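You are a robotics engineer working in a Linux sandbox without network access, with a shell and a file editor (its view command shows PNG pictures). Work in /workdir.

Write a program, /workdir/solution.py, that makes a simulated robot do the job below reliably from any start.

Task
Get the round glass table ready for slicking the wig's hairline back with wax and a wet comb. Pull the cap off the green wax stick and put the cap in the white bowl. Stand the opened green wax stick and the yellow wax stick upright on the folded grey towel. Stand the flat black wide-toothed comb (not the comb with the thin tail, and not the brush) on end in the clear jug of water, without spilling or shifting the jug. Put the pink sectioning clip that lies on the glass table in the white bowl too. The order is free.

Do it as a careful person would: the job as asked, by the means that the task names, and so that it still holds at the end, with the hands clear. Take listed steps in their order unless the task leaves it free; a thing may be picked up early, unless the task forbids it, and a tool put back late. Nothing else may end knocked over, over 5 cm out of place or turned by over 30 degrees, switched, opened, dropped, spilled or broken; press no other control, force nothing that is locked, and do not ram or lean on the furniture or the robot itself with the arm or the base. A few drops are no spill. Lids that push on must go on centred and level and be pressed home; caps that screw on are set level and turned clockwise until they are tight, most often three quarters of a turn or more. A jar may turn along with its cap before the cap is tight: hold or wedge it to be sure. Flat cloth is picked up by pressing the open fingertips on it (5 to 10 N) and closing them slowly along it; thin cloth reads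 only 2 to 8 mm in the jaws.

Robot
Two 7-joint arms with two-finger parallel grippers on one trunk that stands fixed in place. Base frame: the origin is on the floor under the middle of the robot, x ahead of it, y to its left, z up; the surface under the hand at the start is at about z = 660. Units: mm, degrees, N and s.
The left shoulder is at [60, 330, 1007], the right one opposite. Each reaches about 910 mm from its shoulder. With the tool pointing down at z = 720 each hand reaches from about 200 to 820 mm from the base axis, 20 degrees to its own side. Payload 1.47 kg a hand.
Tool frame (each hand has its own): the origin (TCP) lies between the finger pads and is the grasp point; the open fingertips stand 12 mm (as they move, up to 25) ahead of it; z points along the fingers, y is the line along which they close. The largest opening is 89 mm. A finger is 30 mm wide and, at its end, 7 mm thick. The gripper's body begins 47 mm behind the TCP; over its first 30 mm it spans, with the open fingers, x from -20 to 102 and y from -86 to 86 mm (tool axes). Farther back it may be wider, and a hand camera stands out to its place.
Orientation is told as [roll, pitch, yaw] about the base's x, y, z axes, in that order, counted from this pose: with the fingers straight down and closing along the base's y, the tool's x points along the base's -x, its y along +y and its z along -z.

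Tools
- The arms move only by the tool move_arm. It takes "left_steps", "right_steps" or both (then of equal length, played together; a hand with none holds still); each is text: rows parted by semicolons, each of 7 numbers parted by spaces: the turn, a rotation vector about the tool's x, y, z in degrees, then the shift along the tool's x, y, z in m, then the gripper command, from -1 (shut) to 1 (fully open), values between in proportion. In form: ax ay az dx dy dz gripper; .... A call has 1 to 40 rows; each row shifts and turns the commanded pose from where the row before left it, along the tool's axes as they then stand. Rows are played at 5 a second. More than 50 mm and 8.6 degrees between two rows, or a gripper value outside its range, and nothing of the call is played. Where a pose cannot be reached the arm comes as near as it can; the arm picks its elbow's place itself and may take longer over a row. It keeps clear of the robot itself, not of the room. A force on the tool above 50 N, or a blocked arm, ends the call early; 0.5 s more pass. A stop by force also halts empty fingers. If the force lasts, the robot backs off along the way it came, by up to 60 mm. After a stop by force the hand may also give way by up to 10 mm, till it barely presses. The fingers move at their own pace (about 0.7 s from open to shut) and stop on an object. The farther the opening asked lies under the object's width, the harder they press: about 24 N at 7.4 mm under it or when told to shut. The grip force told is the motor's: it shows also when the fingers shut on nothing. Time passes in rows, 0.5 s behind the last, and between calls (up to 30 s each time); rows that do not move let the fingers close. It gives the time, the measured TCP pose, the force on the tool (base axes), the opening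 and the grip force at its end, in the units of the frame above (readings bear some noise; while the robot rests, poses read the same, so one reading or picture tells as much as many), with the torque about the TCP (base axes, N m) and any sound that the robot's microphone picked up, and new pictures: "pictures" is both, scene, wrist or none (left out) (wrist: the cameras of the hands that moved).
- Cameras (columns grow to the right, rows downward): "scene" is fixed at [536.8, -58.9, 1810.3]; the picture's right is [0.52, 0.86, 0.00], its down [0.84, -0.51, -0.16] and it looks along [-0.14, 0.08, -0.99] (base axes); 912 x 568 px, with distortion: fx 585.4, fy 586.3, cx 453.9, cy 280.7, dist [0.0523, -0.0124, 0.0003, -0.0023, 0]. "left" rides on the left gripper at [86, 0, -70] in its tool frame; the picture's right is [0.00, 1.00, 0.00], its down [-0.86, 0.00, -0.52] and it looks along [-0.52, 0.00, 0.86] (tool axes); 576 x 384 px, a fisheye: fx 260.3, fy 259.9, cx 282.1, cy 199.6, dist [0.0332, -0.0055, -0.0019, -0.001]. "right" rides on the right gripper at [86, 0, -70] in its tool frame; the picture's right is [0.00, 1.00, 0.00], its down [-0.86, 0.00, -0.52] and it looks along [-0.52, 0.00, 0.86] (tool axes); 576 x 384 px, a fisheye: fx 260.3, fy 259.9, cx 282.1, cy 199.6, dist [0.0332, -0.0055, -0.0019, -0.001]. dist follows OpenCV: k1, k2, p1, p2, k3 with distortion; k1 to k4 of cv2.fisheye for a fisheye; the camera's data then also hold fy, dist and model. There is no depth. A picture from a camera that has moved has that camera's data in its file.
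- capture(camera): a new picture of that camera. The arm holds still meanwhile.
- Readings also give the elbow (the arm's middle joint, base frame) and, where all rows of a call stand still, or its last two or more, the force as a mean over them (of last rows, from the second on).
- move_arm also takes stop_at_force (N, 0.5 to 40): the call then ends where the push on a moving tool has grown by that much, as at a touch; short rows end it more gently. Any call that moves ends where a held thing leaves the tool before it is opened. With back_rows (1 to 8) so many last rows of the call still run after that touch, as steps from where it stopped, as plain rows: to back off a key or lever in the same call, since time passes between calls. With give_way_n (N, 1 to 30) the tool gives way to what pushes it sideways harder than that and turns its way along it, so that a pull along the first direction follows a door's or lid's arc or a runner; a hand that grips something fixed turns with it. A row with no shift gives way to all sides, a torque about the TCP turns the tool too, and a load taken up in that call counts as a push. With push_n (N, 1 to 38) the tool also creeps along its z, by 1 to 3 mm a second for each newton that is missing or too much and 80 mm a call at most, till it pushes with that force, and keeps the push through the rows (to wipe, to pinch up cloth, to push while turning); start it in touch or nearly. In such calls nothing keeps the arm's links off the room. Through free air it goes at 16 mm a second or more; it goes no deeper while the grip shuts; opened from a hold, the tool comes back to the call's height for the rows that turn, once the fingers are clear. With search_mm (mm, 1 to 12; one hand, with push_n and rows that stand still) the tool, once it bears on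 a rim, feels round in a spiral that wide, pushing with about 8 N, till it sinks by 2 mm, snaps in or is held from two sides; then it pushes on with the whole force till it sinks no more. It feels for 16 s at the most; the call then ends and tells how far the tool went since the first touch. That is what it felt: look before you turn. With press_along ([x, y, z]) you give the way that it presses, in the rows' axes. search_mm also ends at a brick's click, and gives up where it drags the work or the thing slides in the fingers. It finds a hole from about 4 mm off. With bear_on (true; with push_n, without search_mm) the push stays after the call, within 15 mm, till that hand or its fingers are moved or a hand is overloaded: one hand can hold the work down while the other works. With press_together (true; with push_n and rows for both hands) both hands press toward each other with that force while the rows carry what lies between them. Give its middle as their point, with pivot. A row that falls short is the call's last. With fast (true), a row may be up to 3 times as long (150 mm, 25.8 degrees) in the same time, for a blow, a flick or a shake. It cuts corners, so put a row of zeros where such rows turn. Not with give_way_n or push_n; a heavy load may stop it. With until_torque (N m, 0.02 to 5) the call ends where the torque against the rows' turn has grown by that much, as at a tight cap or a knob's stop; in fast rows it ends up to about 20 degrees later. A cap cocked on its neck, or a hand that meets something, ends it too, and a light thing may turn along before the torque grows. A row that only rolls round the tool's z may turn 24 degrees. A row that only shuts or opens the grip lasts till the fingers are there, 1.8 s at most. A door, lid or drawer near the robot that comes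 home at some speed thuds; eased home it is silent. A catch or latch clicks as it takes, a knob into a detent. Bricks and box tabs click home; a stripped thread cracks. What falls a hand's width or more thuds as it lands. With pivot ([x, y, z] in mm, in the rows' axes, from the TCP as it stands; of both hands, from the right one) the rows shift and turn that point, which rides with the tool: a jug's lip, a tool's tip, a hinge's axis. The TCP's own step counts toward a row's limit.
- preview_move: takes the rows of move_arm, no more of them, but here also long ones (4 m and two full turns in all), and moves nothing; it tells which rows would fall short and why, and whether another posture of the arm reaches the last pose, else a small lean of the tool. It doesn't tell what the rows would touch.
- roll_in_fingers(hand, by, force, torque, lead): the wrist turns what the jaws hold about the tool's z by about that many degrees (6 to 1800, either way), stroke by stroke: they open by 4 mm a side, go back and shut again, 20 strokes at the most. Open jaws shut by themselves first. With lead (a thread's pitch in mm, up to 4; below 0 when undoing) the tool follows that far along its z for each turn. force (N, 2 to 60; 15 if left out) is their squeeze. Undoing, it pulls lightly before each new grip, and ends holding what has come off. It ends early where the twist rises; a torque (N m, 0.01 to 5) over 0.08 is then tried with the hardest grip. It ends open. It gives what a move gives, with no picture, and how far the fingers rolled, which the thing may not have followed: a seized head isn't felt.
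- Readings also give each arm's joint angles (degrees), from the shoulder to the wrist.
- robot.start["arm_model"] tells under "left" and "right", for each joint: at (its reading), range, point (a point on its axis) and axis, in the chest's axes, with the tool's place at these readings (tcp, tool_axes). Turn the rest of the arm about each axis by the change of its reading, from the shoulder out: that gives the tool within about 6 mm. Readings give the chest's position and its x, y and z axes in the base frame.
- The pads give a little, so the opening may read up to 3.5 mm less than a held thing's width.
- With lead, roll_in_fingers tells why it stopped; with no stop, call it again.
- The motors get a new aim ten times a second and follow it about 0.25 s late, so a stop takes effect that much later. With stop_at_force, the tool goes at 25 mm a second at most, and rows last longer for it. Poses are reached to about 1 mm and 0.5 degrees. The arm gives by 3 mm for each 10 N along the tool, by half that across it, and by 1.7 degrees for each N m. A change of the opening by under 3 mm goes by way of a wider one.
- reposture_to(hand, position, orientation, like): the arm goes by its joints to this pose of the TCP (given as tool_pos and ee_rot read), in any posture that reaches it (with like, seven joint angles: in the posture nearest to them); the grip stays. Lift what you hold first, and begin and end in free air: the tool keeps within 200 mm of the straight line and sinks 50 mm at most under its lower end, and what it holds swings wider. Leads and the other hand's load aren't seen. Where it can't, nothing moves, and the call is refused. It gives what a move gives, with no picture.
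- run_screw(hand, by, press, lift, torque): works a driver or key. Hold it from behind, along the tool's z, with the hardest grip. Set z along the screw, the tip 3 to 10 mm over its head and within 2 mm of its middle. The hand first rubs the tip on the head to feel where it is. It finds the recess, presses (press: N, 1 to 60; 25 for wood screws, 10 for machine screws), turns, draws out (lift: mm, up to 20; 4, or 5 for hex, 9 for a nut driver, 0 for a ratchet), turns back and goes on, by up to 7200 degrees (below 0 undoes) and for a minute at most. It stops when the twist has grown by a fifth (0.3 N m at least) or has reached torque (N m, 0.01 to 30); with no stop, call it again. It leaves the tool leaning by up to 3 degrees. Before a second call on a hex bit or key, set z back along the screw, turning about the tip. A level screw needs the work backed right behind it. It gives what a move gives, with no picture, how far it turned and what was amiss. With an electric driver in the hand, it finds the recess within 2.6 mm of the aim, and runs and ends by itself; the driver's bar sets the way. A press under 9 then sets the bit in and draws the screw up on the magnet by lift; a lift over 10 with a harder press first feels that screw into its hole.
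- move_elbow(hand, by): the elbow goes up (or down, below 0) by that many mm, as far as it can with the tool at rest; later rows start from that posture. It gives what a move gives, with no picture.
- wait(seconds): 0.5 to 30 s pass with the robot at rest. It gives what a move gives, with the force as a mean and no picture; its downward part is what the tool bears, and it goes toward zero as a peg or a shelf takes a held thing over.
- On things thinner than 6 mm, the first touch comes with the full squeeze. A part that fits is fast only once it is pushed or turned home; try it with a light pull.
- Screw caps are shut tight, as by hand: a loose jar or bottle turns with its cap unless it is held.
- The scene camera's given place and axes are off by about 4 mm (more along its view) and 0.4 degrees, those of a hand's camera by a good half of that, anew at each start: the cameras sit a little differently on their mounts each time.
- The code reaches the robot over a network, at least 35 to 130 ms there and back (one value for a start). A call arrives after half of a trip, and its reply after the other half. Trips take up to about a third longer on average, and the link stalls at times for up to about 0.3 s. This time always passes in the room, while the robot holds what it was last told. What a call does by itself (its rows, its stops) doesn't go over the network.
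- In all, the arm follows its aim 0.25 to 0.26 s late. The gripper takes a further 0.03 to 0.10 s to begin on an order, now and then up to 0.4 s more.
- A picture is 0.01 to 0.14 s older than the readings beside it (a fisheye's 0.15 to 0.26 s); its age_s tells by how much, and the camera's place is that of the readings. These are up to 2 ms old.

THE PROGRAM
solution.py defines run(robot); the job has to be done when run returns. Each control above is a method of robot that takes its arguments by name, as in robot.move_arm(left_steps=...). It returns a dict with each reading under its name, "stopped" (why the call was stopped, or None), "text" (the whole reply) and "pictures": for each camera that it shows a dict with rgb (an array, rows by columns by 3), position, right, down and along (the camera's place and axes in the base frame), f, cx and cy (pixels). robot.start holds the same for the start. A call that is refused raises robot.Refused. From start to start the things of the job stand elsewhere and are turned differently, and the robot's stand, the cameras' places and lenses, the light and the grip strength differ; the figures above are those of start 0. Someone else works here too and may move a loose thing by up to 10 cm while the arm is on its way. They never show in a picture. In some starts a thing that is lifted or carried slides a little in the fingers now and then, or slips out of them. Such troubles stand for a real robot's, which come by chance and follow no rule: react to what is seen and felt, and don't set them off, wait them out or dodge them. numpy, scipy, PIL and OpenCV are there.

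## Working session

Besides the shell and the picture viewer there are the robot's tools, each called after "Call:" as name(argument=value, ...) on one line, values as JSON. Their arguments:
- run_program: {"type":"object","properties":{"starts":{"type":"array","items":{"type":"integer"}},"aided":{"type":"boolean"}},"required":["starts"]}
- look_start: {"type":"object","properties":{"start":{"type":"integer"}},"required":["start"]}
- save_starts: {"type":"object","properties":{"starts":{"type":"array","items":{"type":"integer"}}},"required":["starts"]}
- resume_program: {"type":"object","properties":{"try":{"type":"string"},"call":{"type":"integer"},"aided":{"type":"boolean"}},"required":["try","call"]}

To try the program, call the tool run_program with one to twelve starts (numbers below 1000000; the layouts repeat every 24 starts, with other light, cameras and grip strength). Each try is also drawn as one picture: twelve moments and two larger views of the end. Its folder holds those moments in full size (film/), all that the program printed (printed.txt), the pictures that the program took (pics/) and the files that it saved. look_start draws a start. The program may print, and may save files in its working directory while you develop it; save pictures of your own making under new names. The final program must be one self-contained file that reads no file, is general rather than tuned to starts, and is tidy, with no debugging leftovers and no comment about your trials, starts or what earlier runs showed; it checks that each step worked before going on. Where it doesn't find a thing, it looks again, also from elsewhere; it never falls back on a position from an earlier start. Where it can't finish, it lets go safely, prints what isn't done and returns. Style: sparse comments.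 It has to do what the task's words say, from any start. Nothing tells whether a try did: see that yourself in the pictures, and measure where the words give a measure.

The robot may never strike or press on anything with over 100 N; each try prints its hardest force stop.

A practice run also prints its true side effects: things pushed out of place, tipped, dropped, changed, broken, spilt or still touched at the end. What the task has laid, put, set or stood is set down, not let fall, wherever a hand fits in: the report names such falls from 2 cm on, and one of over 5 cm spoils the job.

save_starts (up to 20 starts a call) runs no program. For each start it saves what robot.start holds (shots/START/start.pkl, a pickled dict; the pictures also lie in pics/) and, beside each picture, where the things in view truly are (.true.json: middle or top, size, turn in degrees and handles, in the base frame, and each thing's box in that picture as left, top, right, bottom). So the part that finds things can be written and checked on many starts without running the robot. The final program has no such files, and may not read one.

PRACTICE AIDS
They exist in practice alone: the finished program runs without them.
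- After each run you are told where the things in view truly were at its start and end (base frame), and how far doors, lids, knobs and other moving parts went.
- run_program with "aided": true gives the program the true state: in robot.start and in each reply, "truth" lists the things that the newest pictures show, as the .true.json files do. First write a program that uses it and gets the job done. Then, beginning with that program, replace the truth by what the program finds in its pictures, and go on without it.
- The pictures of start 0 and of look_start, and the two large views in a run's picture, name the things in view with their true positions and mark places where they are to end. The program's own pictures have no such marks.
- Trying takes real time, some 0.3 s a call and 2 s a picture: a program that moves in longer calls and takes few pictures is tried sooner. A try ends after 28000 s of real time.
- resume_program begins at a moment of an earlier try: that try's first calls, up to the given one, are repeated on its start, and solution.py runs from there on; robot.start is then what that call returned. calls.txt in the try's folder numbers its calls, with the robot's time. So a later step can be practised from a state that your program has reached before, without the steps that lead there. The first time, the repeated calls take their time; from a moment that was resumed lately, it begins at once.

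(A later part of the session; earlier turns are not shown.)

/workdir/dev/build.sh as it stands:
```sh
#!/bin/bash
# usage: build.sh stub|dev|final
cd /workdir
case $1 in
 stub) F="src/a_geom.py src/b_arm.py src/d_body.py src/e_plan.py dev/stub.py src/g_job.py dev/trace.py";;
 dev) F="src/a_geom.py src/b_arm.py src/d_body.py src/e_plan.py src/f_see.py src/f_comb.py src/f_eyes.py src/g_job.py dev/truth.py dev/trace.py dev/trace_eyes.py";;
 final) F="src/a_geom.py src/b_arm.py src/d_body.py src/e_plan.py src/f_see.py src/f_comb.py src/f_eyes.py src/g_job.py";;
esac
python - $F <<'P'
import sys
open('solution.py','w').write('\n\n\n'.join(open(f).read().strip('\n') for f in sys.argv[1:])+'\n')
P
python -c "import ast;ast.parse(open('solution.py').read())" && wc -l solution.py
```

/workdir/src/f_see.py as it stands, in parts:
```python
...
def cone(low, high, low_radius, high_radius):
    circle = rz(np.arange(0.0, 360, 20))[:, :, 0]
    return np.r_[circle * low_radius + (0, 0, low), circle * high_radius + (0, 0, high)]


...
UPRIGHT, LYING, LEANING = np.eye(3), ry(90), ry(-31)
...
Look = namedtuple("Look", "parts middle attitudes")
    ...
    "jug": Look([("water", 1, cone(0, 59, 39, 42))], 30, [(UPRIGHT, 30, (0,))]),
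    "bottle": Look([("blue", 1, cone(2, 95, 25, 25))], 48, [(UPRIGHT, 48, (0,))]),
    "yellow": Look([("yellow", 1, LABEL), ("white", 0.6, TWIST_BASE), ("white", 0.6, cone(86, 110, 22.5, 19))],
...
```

```bash
cd /workdir && cat src/a_geom.py src/b_arm.py src/d_body.py
```

```text
"""Readies the glass table for slicking back a wig's hairline.

Units are mm and degrees in the base frame; poses are 4 x 4 matrices.
"""
from collections import namedtuple
from dataclasses import dataclass
from itertools import compress, product

import cv2
import numpy as np
from scipy import fft, ndimage
from scipy.spatial.transform import Rotation

TABLE = 660.0
TOWEL_TOP = TABLE + 55
HANDS = ("left", "right")
OPEN = 88.8


# ---------------------------------------------------------------- geometry

def rz(angle):
    c, s = np.cos(np.radians(angle)), np.sin(np.radians(angle))
    o, z = np.ones_like(c), np.zeros_like(c)
    return np.stack([c, -s, z, s, c, z, z, z, o], -1).reshape(np.shape(angle) + (3, 3))


def ry(angle):
    c, s = np.cos(np.radians(angle)), np.sin(np.radians(angle))
    o, z = np.ones_like(c), np.zeros_like(c)
    return np.stack([c, z, s, z, o, z, -s, z, c], -1).reshape(np.shape(angle) + (3, 3))


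def frame(origin=(0, 0, 0), axes=np.eye(3)):
    origin, axes = np.asarray(origin, float), np.asarray(axes, float)
    pose = np.zeros(np.broadcast_shapes(origin.shape[:-1], axes.shape[:-2]) + (4, 4))
    pose[..., :3, :3], pose[..., :3, 3], pose[..., 3, 3] = axes, origin, 1
    return pose


def carried(pose, points):
    return np.asarray(points, float) @ np.swapaxes(pose[..., :3, :3], -1, -2) + pose[..., None, :3, 3]


def raised(pose, height):
    pose = pose.copy()
    pose[..., 2, 3] += height
    return pose


def backed(pose, distance):
    return pose @ frame((0, 0, -distance))


def pointing(heading, tilt):
    """Tool axes with the fingers tilted from straight down toward the heading, the camera's side."""
    return rz(heading) @ ry(-tilt) @ np.diag([1.0, -1, -1])


def heading_of(vector):
    return np.degrees(np.arctan2(vector[..., 1], vector[..., 0]))


def wrap(angle):
    return (angle + 180) % 360 - 180


def turn(a, b):
    return Rotation.from_matrix(b[..., :3, :3] @ np.swapaxes(a[..., :3, :3], -1, -2)).as_rotvec()


def apart(a, b):
    return (np.linalg.norm(b[..., :3, 3] - a[..., :3, 3], axis=-1),
            np.degrees(np.linalg.norm(turn(a, b), axis=-1)))


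def between(a, b, shares):
    spin, shift = turn(a, b), b[..., :3, 3] - a[..., :3, 3]
    return [frame(a[..., :3, 3] + s * shift, Rotation.from_rotvec(s * spin).as_matrix() @ a[..., :3, :3])
            for s in shares]


def hinge(excess, unit):
    return (np.maximum(excess, 0) / unit) ** 2


# ---------------------------------------------------------------- arm model

UPPER_ARM, FOREARM, WRIST = np.array([[52.5, 0, 293], [-77.5, 0, 342.5], [-76, 0, 97]])
HAND_LENGTH = 149.8
TOOL_ZERO = np.diag([-1.0, 1, -1])
FINGER_BALLS = 12


def fingertip(gap):
    return np.sqrt(55 ** 2 - (gap / 2 - 8.9) ** 2) - 30


def hand_balls(gap):
    """Balls (x, y, z, radius) that cover the hand in the tool frame, the fingers first."""
    tip, y = fingertip(gap), gap / 2
    sides = (-1, 1)
    balls = [(x, s * (y + 3), tip - back, 9) for s in sides for x in (-8, 8) for back in (8, 24)]
    balls += [(0, s * (y + 9), tip - 44, 16) for s in sides]
    balls += [(0, s * (0.76 * y + 38), tip - 62 - 0.3 * y, 15) for s in sides]
    balls += [(0, s * b, z, r) for s in sides for b, z, r in ((28, -68, 27), (13, -115, 38))]
    balls += [(-38, 0, -90, 22), (-38, 0, -115, 22), (88, 0, -72, 25), (60, 0, -108, 16),
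              (0, 0, -160, 44), (0, 0, -205, 46), (0, 0, -250, 50)]
    return np.array(balls, float)


def placed(pose, balls):
    centres = carried(pose, balls[..., :3])
    return np.concatenate([centres, np.broadcast_to(balls[..., 3:], centres.shape[:-1] + (1,))], -1)


class Arm:
    def __init__(self, hand, start):
        model = start["arm_model"][hand]
        self.sense = np.sign(model["axis"][0][2])
        self.shoulder = np.add(model["point"][0], start["chest position"])
        self.low, self.high = np.array(model["range"]).T

    def chain(self, q):
        axes = [rz(self.sense * q[..., 0])]
        for j in range(1, 7):
            axes.append(axes[-1] @ (ry(q[..., j]) if j % 2 else rz(self.sense * q[..., j])))
        elbow = self.shoulder + axes[2] @ UPPER_ARM
        wrist = elbow + axes[3] @ FOREARM
        tcp = wrist + axes[5] @ WRIST + axes[6][..., 2] * HAND_LENGTH
        return axes, elbow, wrist, frame(tcp, axes[6] * [-1, -1, 1])

    def tool(self, q):
        return self.chain(q)[3]

    def postures(self, pose):
        """All joint solutions for a pose, sampled along the last joint."""
        q7 = np.arange(-168.0, 169, 8)
        hand = pose[:3, :3] @ rz(180 - self.sense * q7)
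        span = pose[:3, 3] - pose[:3, 2] * HAND_LENGTH - hand @ WRIST - self.shoulder
        a, b = np.linalg.norm(UPPER_ARM), np.linalg.norm(FOREARM)
        straight = np.arctan2(UPPER_ARM[0], UPPER_ARM[2]) - np.arctan2(FOREARM[0], FOREARM[2])
        found = []
        with np.errstate(invalid="ignore"):
            q4 = np.degrees(straight + np.arccos(((span ** 2).sum(-1) - a * a - b * b) / (2 * a * b)))
            at_elbow = ry(-q4) @ UPPER_ARM + FOREARM
            at_hand = np.einsum("nji,nj->ni", hand, span)
            for wrist_side, shoulder_side in product((1, -1), repeat=2):
                bend = np.arccos(at_elbow[:, 2] / np.hypot(at_hand[:, 0], at_hand[:, 2]))
                q6 = wrap(np.degrees(wrist_side * bend - np.arctan2(at_hand[:, 0], at_hand[:, 2])))
                q5 = wrap(heading_of(at_elbow) - heading_of(np.einsum("nij,nj->ni", ry(q6), at_hand)))
                upper = hand @ ry(-q6) @ rz(-q5) @ ry(-q4)
                q1 = heading_of(shoulder_side * upper[:, :, 2])
                q2 = shoulder_side * np.degrees(np.arccos(upper[:, 2, 2]))
                q3 = heading_of(shoulder_side * upper[:, 2] * [-1, 1, 0])
                found.append(np.stack([self.sense * q1, q2, self.sense * q3, q4, self.sense * q5, q6, q7], -1))
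            q = np.concatenate(found)
            return q[((q > self.low + 10) & (q < self.high - 10)).all(1)]

    def track(self, q, pose):
        """The least joint motion that brings the tool to a nearby pose."""
        for _ in range(2):
            axes, elbow, wrist, tool = self.chain(q)
            tcp = tool[:, :3, 3]
            spins = np.stack([r[..., 1] if j % 2 else self.sense * r[..., 2] for j, r in enumerate(axes)], 1)
            levers = np.stack([tcp - p for p in [self.shoulder] * 3 + [elbow, wrist, wrist, tcp]], 1)
            jacobian = np.concatenate([np.cross(spins, levers), 200 * spins], -1)
            error = np.concatenate([pose[:, :3, 3] - tcp, 200 * turn(tool, pose)], -1)
            square = np.swapaxes(jacobian, 1, 2) @ jacobian + 100 * np.eye(6)
            q = q + np.degrees(jacobian @ np.linalg.solve(square, error[..., None]))[..., 0]
        return q

    def balls(self, q, gap):
        axes, elbow, wrist, tool = self.chain(q)
        along, across = axes[3][..., 2], axes[5][..., 1]
        links = [(wrist + s * 30 * across, 48) for s in (-1, 1)]
        links += [(wrist - d * along, 60) for d in (80, 160, 240)]
        links += [(elbow, 75), ((elbow + self.shoulder) / 2, 65)]
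        links = np.stack([np.concatenate([p, np.full(p.shape[:-1] + (1,), r)], -1) for p, r in links], -2)
        return np.concatenate([placed(tool, hand_balls(gap)), links], -2)

    def strain(self, q):
        margin = np.minimum(q - self.low, self.high - q)
        margin[..., 3] = np.minimum(2 * margin[..., 3], 2 * (q[..., 3] - 28))
        elbow = self.chain(q)[1]
        return (hinge(35 - margin, 18).sum(-1) + 100 * (margin.min(-1) < 7)
                + hinge(1080 - elbow[..., 2], 120) + hinge(np.abs(q[..., [0, 2, 4]]) - 50, 110).sum(-1))


# ---------------------------------------------------------------- things and free room

# Each thing's long axis in its own frame, its radius round that axis and its height above it.
SHAPES = {
    "green": ((0, 0, 23), (0, 0, 100), 25, 24),
    "yellow": ((0, 0, 23), (0, 0, 92), 24, 23),
    "cap": ((0, 0, 12), (0, 0, 22), 26, 25),
    "clip": ((-48, 0, 8), (48, 0, 8), 9, 14),
    "comb": ((-85, 0, 0), (85, 0, 0), 24, 16),
    "bowl": ((0, 0, 0), (0, 0, 50), 66, 7),
    "jug": ((0, 0, 0), (0, 0, 100), 76, 15),
    "bottle": ((0, 0, 0), (0, 0, 150), 32, 30),
}
TOWEL_HALF = (119, 88)
PLATE_HALF, PLATE_TOP = (152, 452), 741
WORK_SPACE = 1000


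def load_balls(name):
    a, b, radius, _ = SHAPES[name]
    return np.c_[np.linspace(a, b, 4), np.full(4, radius)]


class Room:
    """Upright blocks with rounded corners, and the balls of the other arm."""

    def __init__(self, things, arms, other_arm):
        blocks = {"table": (0, 0, 0, 3000, 3000, 0, TABLE), "plate": (0, 0, 0, *PLATE_HALF, 0, PLATE_TOP),
                  "mast": (-115, 0, 0, 0, 0, 30, 3000)}
        for hand, arm in arms.items():
            blocks[hand] = (*arm.shoulder[:2], 0, 0, 0, 65, arm.shoulder[2] + 60)
        for name, pose in things.items():
            if name == "towel":
                blocks[name] = (*pose[:2, 3], heading_of(pose[:, 0]), *TOWEL_HALF, 0, TOWEL_TOP + 2)
            else:
                a, b = carried(pose, SHAPES[name][:2])
                radius, height = SHAPES[name][2:]
                blocks[name] = (*(a + b)[:2] / 2, heading_of(b - a), np.hypot(*(b - a)[:2]) / 2, 0,
                                radius, max(a[2], b[2]) + height)
        self.names = np.array(list(blocks))
        self.blocks = np.array(list(blocks.values()), np.float32).T
        self.other_arm = other_arm

    def distances(self, balls):
        x, y, heading, half_x, half_y, radius, top = self.blocks
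        balls = balls.astype(np.float32)[..., None]
        dx, dy = balls[..., 0, :] - x, balls[..., 1, :] - y
        c, s = np.cos(np.radians(heading)), np.sin(np.radians(heading))
        u, v = np.abs(c * dx + s * dy) - half_x, np.abs(c * dy - s * dx) - half_y
        side = np.hypot(np.maximum(u, 0), np.maximum(v, 0)) - radius
        return np.hypot(np.maximum(side, 0), np.maximum(balls[..., 2, :] - top, 0)) - balls[..., 3, :]

    def clearance(self, balls, touching=()):
        """The least free space round a hand's or arm's balls; the fingers may meet what they are touching."""
        free = self.distances(balls)
        free[..., :FINGER_BALLS, np.isin(self.names, ("table", *touching))] = np.inf
        free[..., self.names == "table"] += 8
        if balls.shape[-2] > len(hand_balls(0)):
            free[..., -2:, np.isin(self.names, HANDS)] = np.inf
        in_space = WORK_SPACE - np.hypot(balls[..., 0], balls[..., 1]) - balls[..., 3]
        return np.min([free.min((-1, -2)), in_space.min(-1), self.from_other_arm(balls[..., FINGER_BALLS:, :])], 0)

    def from_other_arm(self, balls):
        other = self.other_arm[FINGER_BALLS:]
        square = (balls[..., :3] ** 2).sum(-1)[..., None] + (other[:, :3] ** 2).sum(-1)
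        distance = np.sqrt(np.maximum(square - 2 * balls[..., :3] @ other[:, :3].T, 0))
        return (distance - balls[..., 3:] - other[:, 3]).min((-1, -2))


def crowding(clearance):
    return hinge(30 - clearance, 10) + 3 * np.maximum(8 - clearance, 0) + 30 * (clearance < 0)


@dataclass
class Leg:
    """A straight stretch of the tool's way, for many candidates at once."""
    end: np.ndarray
    gap: float
    touching: tuple = ()
    load: np.ndarray = None
    steps: int = 3


def rate(arm, room, q, legs):
    """Plays legs from the postures q; gives each candidate's cost and last posture."""
    strain, cost = 0, 0
    for leg in legs:
        free = np.inf
        for pose in between(arm.tool(q), leg.end, np.arange(1, leg.steps + 1) / leg.steps):
            before, q = q, arm.track(q, pose)
            short = apart(arm.tool(q), pose)[0]
            strain = np.maximum(strain, arm.strain(q) + 100 * (short > 4)
                                + hinge(np.abs(q - before).max(-1) - 25, 10))
            free = np.minimum(free, room.clearance(arm.balls(q, leg.gap), leg.touching))
            if leg.load is not None:
                load = placed(pose, leg.load)
                free = np.minimum(free, np.minimum(room.distances(load).min((-1, -2)), room.from_other_arm(load)))
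        cost = cost + crowding(free)
    return cost + strain, q


def good_postures(arm, room, pose, gap, touching=(), count=3):
    """A few unlike postures that reach a pose with room to spare, as (cost, joints)."""
    q = arm.postures(pose)
    if not len(q):
        return []
    cost = arm.strain(q) + crowding(room.clearance(arm.balls(q, gap), touching))
    best = []
    for i in np.argsort(cost):
        if cost[i] < 60 and all(np.abs(q[i] - other).max() > 40 for _, other in best):
            best.append((cost[i], q[i]))
            if len(best) == count:
                break
    return best


# ---------------------------------------------------------------- moving the robot

HOME = np.array([-25.0, -50, 0, 145, 25, 68, 0])
RAISED = np.array([0.0, -35, 0, 115, 0, 85, 0])
CLUTTER_TOP = TABLE + 180
STILL = [[0] * 6] * 2


class Mishap(Exception):
    """A step went wrong; the job looks again and goes on from what it finds."""


def other_hand(hand):
    return HANDS[hand == "left"]


class Body:
    def __init__(self, robot):
        self.robot, self.reading = robot, robot.start
        self.arms = {hand: Arm(hand, robot.start) for hand in HANDS}
        self.aim = {hand: self.pose(hand) for hand in HANDS}
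        self.opening = {hand: self.gap(hand) for hand in HANDS}

    def pose(self, hand):
        axes = Rotation.from_euler("xyz", self.reading[f"{hand}_ee_rot"], degrees=True).as_matrix()
        return frame(self.reading[f"{hand}_tool_pos"], axes @ TOOL_ZERO)

    def joints(self, hand):
        return np.array(self.reading[f"{hand}_joint angles"], float)

    def gap(self, hand):
        return self.reading[f"{hand}_finger_gap"]

    def balls(self, hand):
        return self.arms[hand].balls(self.joints(hand), self.gap(hand))

    def room(self, things, hand, other_joints=None):
        other = other_hand(hand)
        joints = self.joints(other) if other_joints is None else other_joints
        return Room(things, self.arms, self.arms[other].balls(joints, self.gap(other)))

    def rows(self, hand, poses, pace):
        rows, now = [], self.aim[hand]
        for pose in poses:
            distance, angle = apart(now, pose)
            count = int(max(1, np.ceil(distance / pace), np.ceil(4 * angle / pace)))
            for step in between(now, pose, np.arange(1, count + 1) / count):
                change = np.linalg.inv(now) @ step
                rows.append([*Rotation.from_matrix(change[:3, :3]).as_rotvec(degrees=True), *change[:3, 3] / 1000])
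                now = step
        return rows

    def steps(self, hand, rows):
        grip = np.clip(2 * self.opening[hand] / OPEN - 1, -1, 1)
        return {f"{hand}_steps": "; ".join(" ".join(f"{value:.6f}" for value in (*row, grip)) for row in rows)}

    def can_follow(self, hand, *poses):
        rows = next(rows for pace in (40, 60, 90, 140, 400) if len(rows := self.rows(hand, poses, pace)) <= 40)
        return "fall short" not in self.robot.preview_move(**self.steps(hand, rows))["text"]

    def play(self, hand, rows, **options):
        self.reading = self.robot.move_arm(**self.steps(hand, rows), **options)
        return not self.reading["stopped"]

    def glide(self, hand, *poses, pace=30, **options):
        """Moves straight from pose to pose; tells whether it got there unhindered."""
        rows = self.rows(hand, poses, pace) + ([] if options else STILL)
        free = all(self.play(hand, rows[first:first + 40], **options) for first in range(0, len(rows), 40))
        distance, angle = apart(self.pose(hand), poses[-1])
        arrived = free and distance < 6 and angle < 2.5
        self.aim[hand] = poses[-1] if arrived and "push_n" not in options else self.pose(hand)
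        return arrived

    def feel(self, hand, pose, force=3):
        """Moves gently toward a pose; tells whether the hand touched something on the way."""
        return not self.glide(hand, pose, pace=4, stop_at_force=force) and bool(self.reading["stopped"])

    def grip(self, hand, opening):
        self.opening[hand] = opening
        self.play(hand, STILL)
        return self.gap(hand)

    def route(self, hand, goal, things):
        """The roomiest of a few joint routes to a posture."""
        arm, room, start = self.arms[hand], self.room(things, hand), self.joints(hand)
        upright = [np.r_[q[0], RAISED[1], q[2], RAISED[3], q[4:]] for q in (start, goal)]
        rated = []
        for via in ([], [HOME], [RAISED], upright[:1], upright[1:], upright, [upright[0], RAISED, upright[1]]):
            stops = [start, *via, goal]
            balls = arm.balls(np.concatenate([np.linspace(a, b, 16) for a, b in zip(stops, stops[1:])]), OPEN)
            over_clutter = (balls[..., 2] - balls[..., 3]).min() - CLUTTER_TOP
            free = min(room.clearance(balls).min(), over_clutter)
            rated.append((crowding(free - 25) + 0.3 * len(via), stops))
        return min(rated, key=lambda route: route[0])[1]

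    def swing(self, hand, goal, things):
        """Takes an empty hand to a posture by its joints, in stretches short enough to foresee."""
        stops = self.route(hand, goal, things)
        for a, b in zip(stops, stops[1:]):
            count = int(np.ceil(np.abs(b - a).max() / 75)) if np.abs(b - a).max() > 6 else 0
            for joints in np.linspace(a, b, count + 1)[1:]:
                pose = self.arms[hand].tool(joints)
                try:
                    self.reading = self.robot.reposture_to(
                        hand=hand, position=pose[:3, 3].tolist(), like=joints.tolist(),
                        orientation=Rotation.from_matrix(pose[:3, :3] @ TOOL_ZERO).as_euler("xyz", True).tolist())
                except self.robot.Refused:
                    continue
                self.aim[hand] = self.pose(hand)
                if self.reading["stopped"]:
                    raise Mishap(f"the {hand} arm was stopped on its way")
        if apart(self.pose(hand), self.arms[hand].tool(goal))[0] > 80:
            raise Mishap(f"the {hand} arm did not get to its posture")
```

```bash
cd /workdir && cat src/e_plan.py
```

```text
# ---------------------------------------------------------------- grasps, goals and plans

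HEADINGS = np.arange(-180.0, 180, 15)
STICKS = ("green", "yellow")
HOME_OF = {"cap": "bowl", "green": "towel", "yellow": "towel", "clip": "bowl", "comb": "jug"}
RIM = {"table": TABLE, "towel": TOWEL_TOP, "bowl": TABLE + 57, "jug": TABLE + 115}
FLOOR = TABLE + 4
CAP_SEAT = 89
SPINE = 10
Jaws = namedtuple("Jaws", "approach width least most release")
JAWS = {"green": Jaws(OPEN, 45, 40, 49, 62), "yellow": Jaws(OPEN, 45, 40, 49, 62), "cap": Jaws(74, 48, 30, 52, 55),
        "clip": Jaws(42, 12, 7, 23, 22), "comb": Jaws(50, 24, 15, 30, 42)}
SPREAD = 66
STAND_OFF = 75
HOVER = 930
LEVELS = (765, 815, 870, 915)
COMFORTABLE, HOPELESS = 9, 70


def upright(pose):
    return pose[2, 2] > 0.94


def middle(name, pose):
    return pose[:3, 3] if name == "towel" else carried(pose, SHAPES[name][:2]).mean(-2)


def without(things, *names):
    return {name: pose for name, pose in things.items() if name not in names}


def pinch(point, axes, width):
    """The tool pose whose lowest fingertip corner just clears the surface that the point lies on."""
    lowest = 15 * abs(axes[2, 0]) - fingertip(width) * axes[2, 2]
    pads = axes[:, 2] * (fingertip(width) - 5) * [1, 1, 0]
    return frame(point - pads + (0, 0, lowest + 0.8), axes)


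def around(point, axes, depth=5):
    return frame(point - depth * axes[:, 2], axes)


def grasps(name, pose):
    """Ways to take a thing, as (cost, tool pose, the thing's pose turned to suit that grasp)."""
    origin, found = pose[:3, 3], []
    if name in ("clip", "comb"):
        spots = [(0, 0, (25, 0, 0)), (0, 180, (25, 0, 0))] if name == "clip" else [
            (cost, 0, (along, -SPINE, 0)) for cost, along in ((0, 63), (5, 45), (5, 86))]
        for (cost, end, spot), side, tilt in product(spots, (0, 180), (-30, -20, -10, 0, 10, 20, 30)):
            turned = pose @ frame(axes=rz(end))
            axes = pointing(heading_of(turned[:, 0]) + side, tilt)
            under = carried(turned, [spot])[0] - (0, 0, 3 * (name == "comb"))
            found.append((cost + hinge(abs(tilt), 22), pinch(under, axes, JAWS[name].width), turned))
    elif upright(pose):
        tilts, height = ((-15, 0, 15, 30), 24) if name == "cap" else ((0, 15, 30, 45, 60), 75)
        for heading, tilt in product(HEADINGS, tilts):
            found.append((hinge(abs(tilt - 25), 30), around(origin + (0, 0, height), pointing(heading, tilt)),
                          frame(origin, rz(heading))))
    else:
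        heading = heading_of(pose[:, 2])
        spot = carried(pose, [(0, 0, 17 if name == "cap" else 62)])[0]
        for side, tilt in product((0, 180), (-45, -30, -15, 0, 15, 30, 45)):
            tool = around(spot + (0, 0, 5), pointing(heading + side, tilt), 2)
            held = frame(spot - (0, 0, 24), rz(heading + side)) if name == "cap" else pose
            found.append((hinge(abs(tilt), 40), tool, held))
    return found


def offset_in_bowl(name, things):
    if name in things:
        offset = middle(name, things[name])[:2] - things["bowl"][:2, 3]
        if np.linalg.norm(offset) < 50:
            return offset
    return None


def table_top(things):
    """The outline round all that stands on the table, which the glass is sure to fill."""
    marks = [carried(pose, SHAPES[name][:2]) for name, pose in without(things, "towel").items()]
    marks.append(carried(things["towel"], np.array(list(product((-1, 1), (-1, 1), [0]))) * (*TOWEL_HALF, 0)))
    return cv2.convexHull(np.concatenate(marks)[:, :2].astype(np.float32))


def goals(name, home, things, room):
    """Poses in which a thing may be let go, as (cost, pose)."""
    centre, found = np.r_[things[HOME_OF[name]][:2, 3], FLOOR], []
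    if home == "table":
        outline, axes = table_top(things), things[name][:3, :3] if name == "comb" else np.eye(3)
        for x, y in product(range(250, 701, 35), range(-385, 386, 35)):
            free = room.distances(np.array([[x, y, TABLE + 30, 0]]))[0, room.names != "table"].min()
            inside = cv2.pointPolygonTest(outline, (x, y), True)
            found.append((hinge(100 - free, 20) + hinge(30 - inside, 8) + hinge(np.hypot(x - 480, y), 90), x, y))
        found = [(cost, frame((x, y, TABLE + 3 * (name == "comb")), rz(heading) @ axes))
                 for cost, x, y in sorted(found)[:8] for heading in HEADINGS]
        found = [(cost + crowding(room.distances(placed(pose, load_balls(name)))[:, 1:].min() + 15), pose)
                 for cost, pose in found]
    elif name in STICKS:
        others = [things[n][:2, 3] for n in things if n in HOME_OF and n != name]
        for along, across in product((-70, -55, -25, 0, 25, 55, 70), (-28, 0, 28)):
            spot = np.r_[carried(things[home], [(along, across, 0)])[0, :2], TOWEL_TOP]
            near = min(np.linalg.norm(spot[:2] - other) for other in others)
            cost = hinge(abs(abs(along) - 55), 18) + hinge(abs(across), 35) + hinge(110 - near, 15)
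            found += [(cost, frame(spot, rz(heading))) for heading in HEADINGS if cost < 12]
    elif name == "cap":
        taken = offset_in_bowl("clip", things)
        for heading, side, lean in product(HEADINGS, (-1, 1), (-15, 0, 15)):
            offset = rz(heading)[:, 0] * side * 13
            cost = hinge(abs(lean), 25) + (0 if taken is None else hinge(offset[:2] @ taken + 220, 50))
            found.append((cost, frame(centre + offset + (0, 0, abs(lean) / 2.4), rz(heading) @ ry(lean))))
    elif name == "clip":
        taken = offset_in_bowl("cap", things)
        for heading, side in product(HEADINGS, (-1, 1)):
            along, across = rz(heading).T[:2]
            aside = 18 if taken is None else np.clip(32 + side * across[:2] @ taken, 18, 45)
            chord = np.sqrt(42 ** 2 - (min(aside, 28) + 7) ** 2)
            foot = centre + side * min(aside, 28) * across - along * (chord - 10)
            found.append((hinge(aside - 18, 5), frame(foot, rz(heading) @ ry(-42)) @ frame((55, 0, 0))))
    else:
        for heading, lean in product(HEADINGS, (10, -10)):
            foot = centre + rz(heading)[:, 0] * lean * 0.9
            found.append((0, frame(foot, rz(heading) @ ry(lean - 90)) @ frame((105, 0, 0))))
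    return found


def on_towel(spot, things, margin=0):
    local = (spot - things["towel"][:2, 3]) @ things["towel"][:2, :2]
    return (np.abs(local) < np.subtract(TOWEL_HALF, margin)).all(-1)


def level_under(spot, things):
    return TOWEL_TOP if "towel" in things and on_towel(spot, things) else TABLE


def at_level(name, tool, held, level):
    """The tool raised until the lowest part of what it holds is at that level."""
    ends = carried(tool @ held, SHAPES[name][:2])
    return raised(tool, np.maximum(level + SHAPES[name][2] - ends[..., 2].min(-1), 0))


def hover_over(tool):
    return raised(tool, np.maximum(HOVER - tool[..., 2, 3], 30))


def leaving(home, tool):
    return raised(tool, 70) if home == "bowl" else backed(tool, STAND_OFF)


def approach_legs(tool, gap, touching=()):
    stand_off = backed(tool, STAND_OFF)
    return [Leg(tool, gap, touching, steps=1), Leg(stand_off, gap, touching), Leg(hover_over(stand_off), gap)]


def supports(name, things):
    """What the thing rests on, which the fingers may have to touch."""
    return ("towel",) if on_towel(things[name][:2, 3], things) else ()


def rate_carries(name, home, arm, room, things, q, held, spent, limit=900):
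    """Pairs the postures q, holding the thing, with goals; gives (cost, index of q, tool goal, level)."""
    goal_cost, goal = map(np.array, zip(*goals(name, home, things, room)))
    jaws, levels = JAWS[name], np.array([level for level in LEVELS if level > RIM[home] + 30])
    within = (home, *(n for n in ("cap", "clip") if home == "bowl" and offset_in_bowl(n, things) is not None))
    _, first, kind = np.unique(held.round(2) + 0, axis=0, return_index=True, return_inverse=True)
    tool = goal[None] @ np.linalg.inv(held[first])[:, None]
    wrist = tool[..., :3, 3] - 247 * tool[..., :3, 2] - arm.shoulder
    guess = (goal_cost + hinge(tool[..., 2, 2] + 0.45, 0.25)
             + [crowding(room.clearance(placed(tools, hand_balls(jaws.release)), within)) for tools in tool]
             + hinge(np.linalg.norm(wrist, axis=-1) - 620, 25)
             + hinge(np.abs(wrap(heading_of(tool[..., 0]) - heading_of(wrist))) - 70, 60))
    guess = (spent[:, None] + guess[kind])[..., None] + hinge(levels - levels[0], 90)
    luck = np.random.default_rng(0).exponential(2.5, guess.shape)
    i, j, k = np.unravel_index(np.argsort((guess + luck).ravel())[:limit], guess.shape)
    tool, held, level = tool[kind[i], j], held[i], levels[k]
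    away = leaving(home, tool)
    cost, _ = rate(arm, room, q[i], [
        Leg(at_level(name, arm.tool(q[i]), held, level), jaws.width, supports(name, things)),
        Leg(at_level(name, tool, held, level), jaws.width, load=placed(held, load_balls(name)), steps=8),
        Leg(tool, jaws.release, within),
        Leg(away, jaws.release, within, steps=2),
        Leg(hover_over(away), jaws.release, steps=2)])
    return cost + spent[i] + goal_cost[j] + hinge(level - levels[0], 90), i, tool, level


@dataclass
class Plan:
    cost: float = np.inf
    hand: str = None
    tool: np.ndarray = None
    hover: np.ndarray = None
    held: np.ndarray = None
    home: str = None
    holder: "Plan" = None
    slide: np.ndarray = None


def cheapest(plans):
    return min(plans, key=lambda plan: plan.cost, default=Plan())


def starts(arm, room, options, gap, touching=()):
    """The best postures for grasps, as (cost, index of the grasp, posture there, posture hovering)."""
    found = [(cost + strain, index, q) for index, (cost, tool, _) in enumerate(options)
             for strain, q in good_postures(arm, room, tool, gap, touching)]
    if not found:
        return [np.empty(0)] * 4
    _, index, q = map(np.array, zip(*sorted(found, key=lambda entry: entry[0])[:300]))
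    cost, hover = rate(arm, room, q, approach_legs(np.array([options[i][1] for i in index]), gap, touching))
    cost += np.array([options[i][0] for i in index])
    return [values[cost < HOPELESS] for values in (cost, index, q, hover)]


def under_plate(name, pose):
    balls = placed(pose, load_balls(name))
    return (balls[..., 0] - balls[..., 3]).min(-1) < PLATE_HALF[0] + 12


def warned(options, hand, failures):
    """Makes grasps dearer that are like ones which went wrong."""
    for cost, tool, held in options:
        for failed_hand, failed in failures:
            distance, angle = apart(tool, failed)
            cost += COMFORTABLE * (distance < 14 and angle < 45) * (1 + (failed_hand == hand and angle < 8))
        yield cost, tool, held


def plan_transfer(body, name, home, things, failures=()):
    plans = []
    for hand, arm in () if under_plate(name, things[name]) else body.arms.items():
        room = body.room(without(things, name), hand, HOME)
        options = list(warned(grasps(name, things[name]), hand, failures))
        cost, index, q, hover = starts(arm, room, options, JAWS[name].approach, supports(name, things))
        if len(cost):
            held = np.array([np.linalg.inv(options[i][1]) @ options[i][2] for i in index])
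            total, i, _, _ = rate_carries(name, home, arm, room, things, q, held, cost)
            best = i[total.argmin()]
            plans.append(Plan(total.min(), hand, options[index[best]][1], hover[best], held[best], home))
    return cheapest(plans)


def pull_legs(tool):
    clear = raised(tool, 45)
    aside = raised(clear, 15)
    aside[..., :2, 3] += 90 * tool[..., :2, 0] / np.linalg.norm(tool[..., :2, 0], axis=-1, keepdims=True)
    return [Leg(clear, 49, steps=1), Leg(aside, 49, steps=2)]


def plan_uncapping(body, things, failures):
    """One hand holds the stick low from one side while the other takes the cap from the opposite side."""
    foot, rest, holders, plans = things["green"][:3, 3], without(things, "green", "cap"), [], []
    holds = [(0, around(foot + (0, 0, 60), pointing(heading, tilt), 7), None)
             for heading, tilt in product(HEADINGS, (72, 80))]
    for hand in HANDS:
        options = list(warned(holds, hand, failures))
        cost, index, q, hover = starts(body.arms[hand], body.room(rest, hand, HOME), options, OPEN)
        unlike = {}
        for i in np.argsort(cost):
            unlike.setdefault(round(heading_of(holds[index[i]][1][:, 2])), i)
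        holders += [(Plan(cost[i], hand, holds[index[i]][1], hover[i]), q[i], heading) for heading, i in unlike.items()]
    for holder, holding, heading in sorted(holders, key=lambda entry: entry[0].cost):
        if holder.cost > cheapest(plans).cost - 3:
            break
        hand = other_hand(holder.hand)
        arm, room = body.arms[hand], body.room(rest, hand, holding)
        cap = frame(foot + (0, 0, CAP_SEAT), rz(heading))
        options = [(hinge(-30 - tilt, 10), around(cap[:3, 3] + (0, 0, 24), pointing(heading, tilt)), cap)
                   for tilt in (-30, -40)]
        cost, index, q, hover = starts(arm, room, options, JAWS["cap"].approach)
        if len(cost):
            tools = np.array([options[i][1] for i in index])
            pulling, q = rate(arm, room, q, pull_legs(tools))
            held = np.linalg.inv(tools) @ cap
            total, i, _, _ = rate_carries("cap", "bowl", arm, body.room(without(things, "cap"), hand, HOME), things,
                                          q, held, holder.cost + cost + pulling, limit=250)
            best = i[total.argmin()]
            plans.append(Plan(total.min(), hand, tools[best], hover[best], held[best], "bowl", holder))
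    return cheapest(plans)


def slides(body, things):
    """Where the comb can be slid to, as (cost, its pose there, its turn), the most promising first."""
    comb, outline, room = things["comb"], table_top(things), body.room(without(things, "comb"), "left", HOME)
    moves = np.array(list(product(range(-150, 151, 25), range(-150, 151, 25), range(-90, 91, 15))), float)
    ends = frame(comb[:3, 3] + moves * (1, 1, 0), rz(moves[:, 2]) @ comb[:3, :3])
    lying = placed(np.array(between(comb, ends, np.linspace(0, 1, 6))), load_balls("comb"))
    free = room.distances(lying)[..., ~np.isin(room.names, ("table", "plate"))].min((-1, -2))
    inside = [min(cv2.pointPolygonTest(outline, tuple(tip), True) for tip in tips) for tips in lying[-1, :, ::3, :2]]
    keep = (free.min(0) > min(12, free[0, 0] - 1)) & (np.array(inside) > -25) & (np.abs(moves).sum(1) > 35)
    keep &= ~under_plate("comb", frame((-10, 0, 0)) @ ends)
    ends, moves = ends[keep], moves[keep]
    takes = [np.linalg.inv(comb) @ tool for cost, tool, _ in grasps("comb", comb) if cost < 1]
    space = np.max([room.clearance(placed(ends @ take, hand_balls(JAWS["comb"].approach))) for take in takes], 0)
    cost = crowding(space - 15) + hinge(np.hypot(*moves.T[:2]), 120) + hinge(np.abs(moves[:, 2]), 60)
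    order = np.argsort(cost)
    return cost[order], ends[order], moves[order, 2]


def plan_sliding(body, things, failures):
    """Presses the comb with both fingertips and slides it to where a hand can take it to the jug."""
    comb, presses, tried, plans = things["comb"], [], [], []
    for along, side, tilt in product((-55, -25, 0, 25, 55), (-90, 90), (-35, -22, -10, 10, 22, 35)):
        axes = pointing(heading_of(comb[:, 0]) + side, tilt)
        corner = axes @ (-14 * np.sign(tilt), 0, fingertip(SPREAD))
        spot = carried(comb, [(along, -SPINE, 0)])[0] + (0, 0, 3)
        presses.append((hinge(abs(tilt), 30) + hinge(abs(along), 45), frame(spot - corner, axes), None))
    rooms = {hand: body.room(without(things, "comb"), hand, HOME) for hand in HANDS}
    begun = {hand: starts(body.arms[hand], rooms[hand], list(warned(presses, hand, failures)), SPREAD) for hand in HANDS}
    for promise, end, angle in zip(*slides(body, things)):
        if len(tried) == 5 or promise > cheapest(plans).cost - COMFORTABLE:
            break
        if any(abs(angle - other) < 40 and apart(end, pose)[0] < 90 for other, pose in tried):
            continue
        tried.append((angle, end))
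        later = plan_transfer(body, "comb", "jug", {**things, "comb": end}).cost
        for hand, (cost, index, q, hover) in begun.items():
            if len(cost):
                tools = np.array([presses[i][1] for i in index])
                slid = end @ np.linalg.inv(comb) @ tools
                legs = [Leg(slid, SPREAD, steps=5), *approach_legs(slid, SPREAD)[1:]]
                total = rate(body.arms[hand], rooms[hand], q, legs)[0] + cost + later
                k = total.argmin()
                plans.append(Plan(total[k], hand, tools[k], hover[k], slide=slid[k]))
    return cheapest(plans)
```

```bash
cd /workdir && cat dev/b_survey.py dev/bench.py dev/trace.py dev/trace_eyes.py dev/truth.py dev/show.py
```

```text
# first survey through the real Eyes class, on recorded pictures
exec(open('dev/bench.py').read())
class Replay:
    start=_st
    def capture(s,camera): return {'pictures':{camera:s.d['pictures'][camera]}}
def first_survey(d):
    r=Replay();r.d=d;b=Body(r);b.reading=d;e=Eyes(b);e.visit=lambda *a:None;Q={};sight=e.sight
    def s2(views,name,zone=None):
        o=sight(views,name,zone);Q[name]=o[0];return o
    e.sight=s2;e.survey();return e,Q
if __name__=='__main__':
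  runs=sorted(set(RUNS+glob.glob('runs/01[1-9]_*')+glob.glob('runs/0[2-9]?_*')))[int(sys.argv[1])::int(sys.argv[2])]
  for run in runs:
    if not os.path.exists(run+'/look00.pkl'): continue
    d=load(run+'/look00.pkl');T=true_things(d['truth'].values());t0=time.time();e,Q=first_survey(d);line='%-12s %3.0f %3.0f'%(run[5:],*e.scene_shift[:2])
    for n in THINGS:
        if n!='cap': line+=' | %s %s %.2f'%(n[:3],'--' if n not in e.things else ' ?' if n not in T else '%2.0f'%np.hypot(*(e.things[n][:2,3]-T[n][:2,3])),Q[n].quality)
    print(line,'C' if capped(e.things) else 'NOCAP','%.0fs'%(time.time()-t0))
import sys,time,collections;sys.path.insert(0,'dev')
from looks import *;from mont import mont
import os
exec(''.join(open(f).read()+'\n' for f in ['src/a_geom.py','src/b_arm.py','src/d_body.py','src/e_plan.py','src/f_see.py','src/f_comb.py','src/f_eyes.py','src/g_job.py'] if os.path.exists(f)))
_src=open('dev/stub.py').read();exec(_src[:_src.index('_COUNT')])
_st=pickle.load(open('shots/0/start.pkl','rb'))
class _R: start=_st
BODY=Body(_R)
RUNS=sorted(glob.glob('runs/00[89]_*')+glob.glob('runs/010_*'))
COMB_PARTS=[(0,0,box((-105,8),(-19,21),[0])),(0,0,np.array([(8,-18,0),(8,-2,0),(105,-22,0),(105,3,0)]))]
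def views_of(d,floors,cams=None):
    BODY.reading=d;out=[]
    for cam,p in d['pictures'].items():
        if cams and cam not in cams: continue
        v=View(p);v.hide_plate()
        for h in HANDS:
            if h==cam:
                for hull in finger_hulls(BODY.gap(h)): v.hide_hull(carried(BODY.pose(h),hull))
            else: v.hide_balls(BODY.balls(h))
        if cam not in floors: floors[cam]=v.floor_colour()
        v.balance(floors[cam]);v.name=cam;out.append(v)
    return out
def paint(v,poses=()):
    im=(255*(v.camera['rgb'][...,::-1]/255.)**.7).astype(np.uint8).copy();im[v.clear==0]//=2;im[v.clear==0,2]+=60
    for kind,pose in poses:
        if pose is None: continue
        for part in (LOOKS[kind].parts if kind in LOOKS else COMB_PARTS): cv2.polylines(im,[(cv2.convexHull(v.project(carried(pose,part[2])))*16).astype(np.int32)],True,(0,255,255),1,cv2.LINE_AA,4)
    return im
def classes(v):
    col=dict(water=(255,160,60),grey=(150,150,150),white=(255,255,255),green=(0,255,0),yellow=(0,255,255),pink=(255,0,255),blue=(255,0,0));im=np.zeros(v.clear.shape+(3,),np.float32)
    for k,c in col.items(): s=v.shares[k][...,None];im=im*(1-s)+s*np.array(c)
    return (im*(.4+.6*v.clear[...,None])).astype(np.uint8)
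# ---------------------------------------------------------------- DEV: tracing
import builtins as _b, pickle as _pk2
_LOG=open('log.txt','w',buffering=1); _MOVES=open('moves.pkl','wb',buffering=0)
def print(*a):
    _b.print(*a,file=_LOG)
    if not str(a[0]).startswith(('   ','t')): _b.print(*a)
def _trace():
    play,ns,sw,gl,cf=Body.play,Job.next_step,Body.swing,Body.glide,Body.can_follow
    def play2(s,hand,rows,**o):
        ok=play(s,hand,rows,**o);r=s.reading
        extra=[l[-110:] for l in r['text'].split('\n') if 'heard' in l or 'reach' in l]
        st=(r['stopped'] or '')
        if not ok or extra: print('   t%.0f %s %s gap %.1f %s %s'%(r['time'],hand[0],np.round(r[hand+'_tool_pos']),s.gap(hand),'touch' if 'as much as was asked' in st else st[:150],extra or ''))
        return ok
    def gl2(s,hand,*poses,**o):
        q,aim=s.joints(hand),s.aim[hand];ok=gl(s,hand,*poses,**o)
        _pk2.dump((hand,q,aim,poses,o,s.joints(hand),ok),_MOVES)
        return ok
    def cf2(s,hand,*poses):
        ok=cf(s,hand,*poses)
        if not ok: print('   cannot follow',hand,s.joints(hand).round());_pk2.dump((hand,s.joints(hand),s.aim[hand],poses,'preview',None,ok),_MOVES)
        return ok
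    def ns2(s):
        n,p=ns(s)
        if n: print('t%.0f STEP %s %s cost %.1f %s'%(s.body.reading['time'],n,p.hand,p.cost,'slide' if p.slide is not None else p.home))
        return n,p
    def sw2(s,hand,goal,things):
        sw(s,hand,goal,things)
        if np.abs(s.joints(hand)-goal).max()>12: print('   swing off',hand,goal.round(),s.joints(hand).round())
    Body.play,Job.next_step,Body.swing,Body.glide,Body.can_follow=play2,ns2,sw2,gl2,cf2
_trace()
# ---------------------------------------------------------------- DEV: tracing the eyes
def _trace_eyes():
    import time
    init,sight,update,look,survey,visit=Eyes.__init__,Eyes.sight,Eyes.update,Eyes.look,Eyes.survey,Eyes.visit
    S={'replies':[],'tag':'','truth':{},'last':None}
    class Spy:
        def __init__(s,r): s.r=r
        def __getattr__(s,k): return getattr(s.r,k)
        def capture(s,camera):
            r=s.r.capture(camera=camera);S['replies'].append(r);return r
    def init2(s,body): body.robot=Spy(body.robot);init(s,body)
    def flush(s):
        if S['replies']:
            S['truth']=true_things(record(s.body,S['replies'],S['tag']));S['replies']=[]
            print('   look%02d %s t%.0f cpu%.0f shift %s'%(_COUNT[0]-1,S['tag'],s.body.reading['time'],time.process_time(),s.scene_shift.round()))
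    def sight2(s,views,name,anywhere=None):
        flush(s);out=sight(s,views,name,anywhere);S['last']=(S['last'] or '')+' %s%s q%.2f s%.2f v%.1f e%.1f'%('ANY ' if anywhere else '',out[1],out[0].quality,out[0].seen,out[0].score,out[0].error);return out
    def update2(s,views,name,anywhere=None):
        flush(s);S['last']=None;old=s.things.get(name);update(s,views,name,anywhere);new=s.things.get(name);t=S['truth'].get(name)
        msg='LOST' if new is None else 'kept' if new is old else 'at %s'%new[:3,3].round()
        if new is not None and t is not None: msg+=' ERR %.0f'%np.hypot(*(new[:2,3]-t[:2,3]))
        print('      %s:%s -> %s'%(name,S['last'],msg))
    def tagged(f,tag):
        def g(s,*a,**k):
            S['tag']=tag(*a,**k);return f(s,*a,**k)
        return g
    Eyes.__init__,Eyes.sight,Eyes.update=init2,sight2,update2
    Eyes.look=tagged(look,lambda hand,name,carrying=None:'%s %s %s'%(hand,name,carrying[0] if carrying else '-'))
    Eyes.survey=tagged(survey,lambda:'survey');Eyes.visit=tagged(visit,lambda *a:'tour')
    nij=new_in_jug
    def nij2(*a):
        v=nij(*a);print('      new in jug %.2f'%v);return v
    globals()['new_in_jug']=nij2
_trace_eyes()
# ---------------------------------------------------------------- DEV: truth stub and recorder
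import pickle as _pk
_N={'green':'green hair wax stick','yellow':'yellow hair wax stick','bowl':'tint bowl','towel':'folded hand towel','comb':'wide-tooth comb','jug':'water jug','clip':'sectioning clip','cap':'wax stick cap','bottle':'foam mousse bottle'}
def true_things(truth):
    T={t['name']:t for t in truth};out={}
    for n,full in _N.items():
        t=T.get(full)
        if t is None: continue
        c=np.array(t['centre'],float);y=t.get('yaw',0);tilt=t.get('tilt',0);lo=t['foot_top_z'][0]
        if n in('green','yellow'):
            b=T.get(n+' wax stick twist base')
            if tilt<20: out[n]=frame((c[0],c[1],c[2]-58),rz(y))
            elif b:
                ax=np.array(b['axis']);ax/=np.linalg.norm(ax);x=np.cross([0,0,1.],ax);x/=np.linalg.norm(x)
                out[n]=frame(c-58*ax,np.c_[x,np.cross(ax,x),ax])
        elif n=='cap':
            if tilt<45 or tilt>135: out[n]=frame(c-(0,0,17),rz(y))
            else:
                R=rz(y)@ry(90); out[n]=frame(c-17*R[:,2],R)
        elif n=='jug': out[n]=frame((*(c-10*rz(y)[:,0])[:2],660),rz(y))
        elif n=='comb':
            if t['foot_top_z'][1]-lo>120: out[n]=frame(c,ry(-90))
            else: out[n]=frame(c,rz(y+180)@np.diag([1.,-1,-1]) if tilt<90 else rz(y+180))
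        elif n=='clip': out[n]=frame((c[0],c[1],lo),rz(y))
        else: out[n]=frame((c[0],c[1],660),rz(y))
    return out
_COUNT=[0]
def record(body,replies,tag):
    d={k:v for k,v in body.reading.items() if k not in('pictures','text','truth')};d['tag']=tag;d['pictures']={};d['truth']={}
    for r in replies:
        for c,p in r['pictures'].items():
            p=dict(p);p['rgb']=cv2.imencode('.png',p['rgb'])[1];d['pictures'][c]=p
        d['truth'].update({t['name']:t for t in r.get('truth',[])})
    _pk.dump(d,open('look%02d.pkl'%_COUNT[0],'wb'));_COUNT[0]+=1
    return list(d['truth'].values())
exec(open('dev/bench.py').read())
ims=[]
for a in sys.argv[1:]:
    run,l,kind=a.split('/');run='runs/'+run;fl={};K={}
    for f,t in tags(run):
        d=load(f);K.update(true_things(d['truth'].values()))
        if not fl: views_of(d,fl)
        if l in f: break
    vs=views_of(d,fl);n='green' if kind=='capped' else kind;c=t.split()[-1]
    for v in vs:
        v.explain('water',carried(K['towel'],LOOKS['towel'].parts[0][2]))
        if c in K and c!='comb':
            for p in LOOKS[c].parts: v.hide_hull(carried(K[c],p[2]))
            v.maps={}
    s=refit(vs,kind,K[n]) if kind!='comb' else refit_comb(vs,K[n]);v=min(vs,key=lambda v:v.error(K[n][:3,3]));im=paint(v,[(kind,s.pose)]);cl=classes(v)
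    for p in LOOKS[kind].parts if kind!='comb' else COMB_PARTS: cv2.polylines(cl,[(cv2.convexHull(v.project(carried(K[n],p[2])))*16).astype(np.int32)],True,(0,0,255),1,cv2.LINE_AA,4)
    cv2.putText(im,'%s %s q%.2f'%(a,(np.linalg.inv(K[n])@s.pose)[:2,3].round(),s.quality),(4,16),0,.5,(0,255,255),1,cv2.LINE_AA);ims+=[im[:384,:576],cl[:384,:576]]
cv2.imwrite('out/m.png',mont(ims,4,.8))
```

```bash
cd /workdir && python - <<'P'
s=open('src/f_see.py').read()
s=s.replace('''    "bottle": Look([("blue", 1, cone(2, 95, 25, 25))], 48, [(UPRIGHT, 48, (0,))]),''','''    "bottle": Look([("blue", 1, cone(4, 90, 24, 24)), ("white", 0, cone(90, 110, 24, 23)),
                    ("white", 0.3, cone(110, 140, 23, 20))], 48, [(UPRIGHT, 48, (0,))]),''')
open('src/f_see.py','w').write(s)
P
export OMP_NUM_THREADS=1 OPENBLAS_NUM_THREADS=1
(timeout 500 python -u dev/b_survey.py 0 2 > out/s0.txt 2>&1 &) ; timeout 500 python -u dev/b_survey.py 1 2 > out/s1.txt 2>&1; sleep 15; cat out/s0.txt out/s1.txt
```

```text
008_start0     7   4 | tow  5 0.76 | bow  5 0.86 | jug  4 0.87 | bot  ? 0.67 | yel  3 0.73 | gre  4 0.91 | cli  4 0.73 | com  3 0.73 C 9s
009_start2    10   6 | tow  7 0.84 | bow  4 0.78 | jug  4 0.89 | bot  8 0.68 | yel  5 0.73 | gre  4 0.91 | cli  5 0.87 | com  5 0.75 C 8s
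009_start4     2  10 | tow  6 0.84 | bow  3 0.80 | jug  4 0.89 | bot  ? 0.68 | yel  3 0.79 | gre  4 0.87 | cli  5 0.82 | com  3 0.74 C 8s
009_start6    -3   4 | tow  2 0.83 | bow  4 0.75 | jug  1 0.83 | bot 13 0.69 | yel  4 0.70 | gre  2 0.83 | cli  4 0.73 | com  4 0.73 C 7s
009_start8    -1  -4 | tow  3 0.75 | bow  2 0.84 | jug  4 0.82 | bot  ? 0.73 | yel  2 0.78 | gre  1 0.91 | cli  1 0.76 | com  1 0.62 C 8s
010_start15    2   8 | tow  4 0.81 | bow  4 0.81 | jug  4 0.91 | bot  ? 0.71 | yel  4 0.69 | gre  4 0.80 | cli  5 0.77 | com  2 0.75 C 8s
010_start19   -2   4 | tow  6 0.85 | bow  4 0.81 | jug  6 0.88 | bot  7 0.78 | yel  5 0.70 | gre  4 0.89 | cli  4 0.87 | com  4 0.75 C 8s
010_start3    -2   4 | tow  4 0.87 | bow  2 0.75 | jug  3 0.89 | bot  3 0.69 | yel  3 0.78 | gre  2 0.90 | cli  2 0.82 | com  2 0.65 C 19s
010_start9     2   8 | tow  3 0.84 | bow  3 0.76 | jug  3 0.88 | bot  4 0.71 | yel  3 0.77 | gre  4 0.89 | cli  1 0.80 | com  2 0.60 C 11s
011_start49  -16   7 | tow  5 0.79 | bow  3 0.86 | jug  1 0.85 | bot  ? 0.66 | yel  5 0.74 | gre  1 0.81 | cli  3 0.79 | com  2 0.73 C 11s
009_start1     5   8 | tow  2 0.77 | bow  2 0.88 | jug  4 0.85 | bot  ? 0.68 | yel  3 0.74 | gre  1 0.91 | cli  3 0.79 | com  3 0.53 C 8s
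009_start3    -2   4 | tow  4 0.86 | bow  2 0.76 | jug  4 0.89 | bot  2 0.69 | yel  3 0.77 | gre  2 0.89 | cli  2 0.83 | com  2 0.65 C 8s
009_start5     6   1 | tow  2 0.84 | bow  4 0.70 | jug  2 0.84 | bot 10 0.72 | yel  2 0.71 | gre  1 0.87 | cli  2 0.82 | com  3 0.60 C 8s
009_start7     8  -2 | tow  5 0.83 | bow  4 0.71 | jug  4 0.88 | bot  4 0.68 | yel  7 0.75 | gre  4 0.86 | cli  6 0.82 | com  5 0.79 C 8s
010_start11    4  -2 | tow  3 0.86 | bow  3 0.78 | jug  4 0.93 | bot  5 0.73 | yel  5 0.78 | gre  4 0.88 | cli  4 0.85 | com  6 0.83 C 8s
010_start17   -5   5 | tow  3 0.82 | bow  2 0.81 | jug  2 0.91 | bot  ? 0.70 | yel  2 0.73 | gre  3 0.87 | cli  1 0.80 | com  2 0.69 C 8s
010_start23   10  -4 | tow  7 0.83 | bow  5 0.75 | jug  6 0.92 | bot 14 0.65 | yel  6 0.62 | gre  5 0.88 | cli  5 0.86 | com  5 0.79 C 8s
010_start5     6   1 | tow  1 0.84 | bow  4 0.72 | jug  2 0.84 | bot  9 0.71 | yel  2 0.71 | gre  1 0.88 | cli  2 0.82 | com  4 0.58 C 17s
011_start48   12  13 | tow  4 0.78 | bow  5 0.82 | jug  4 0.89 | bot  ? 0.70 | yel  4 0.71 | gre  4 0.82 | cli  3 0.72 | com  4 0.73 C 11s
```

```bash
cd /workdir && dev/build.sh dev
```

```text
1626 solution.py
```

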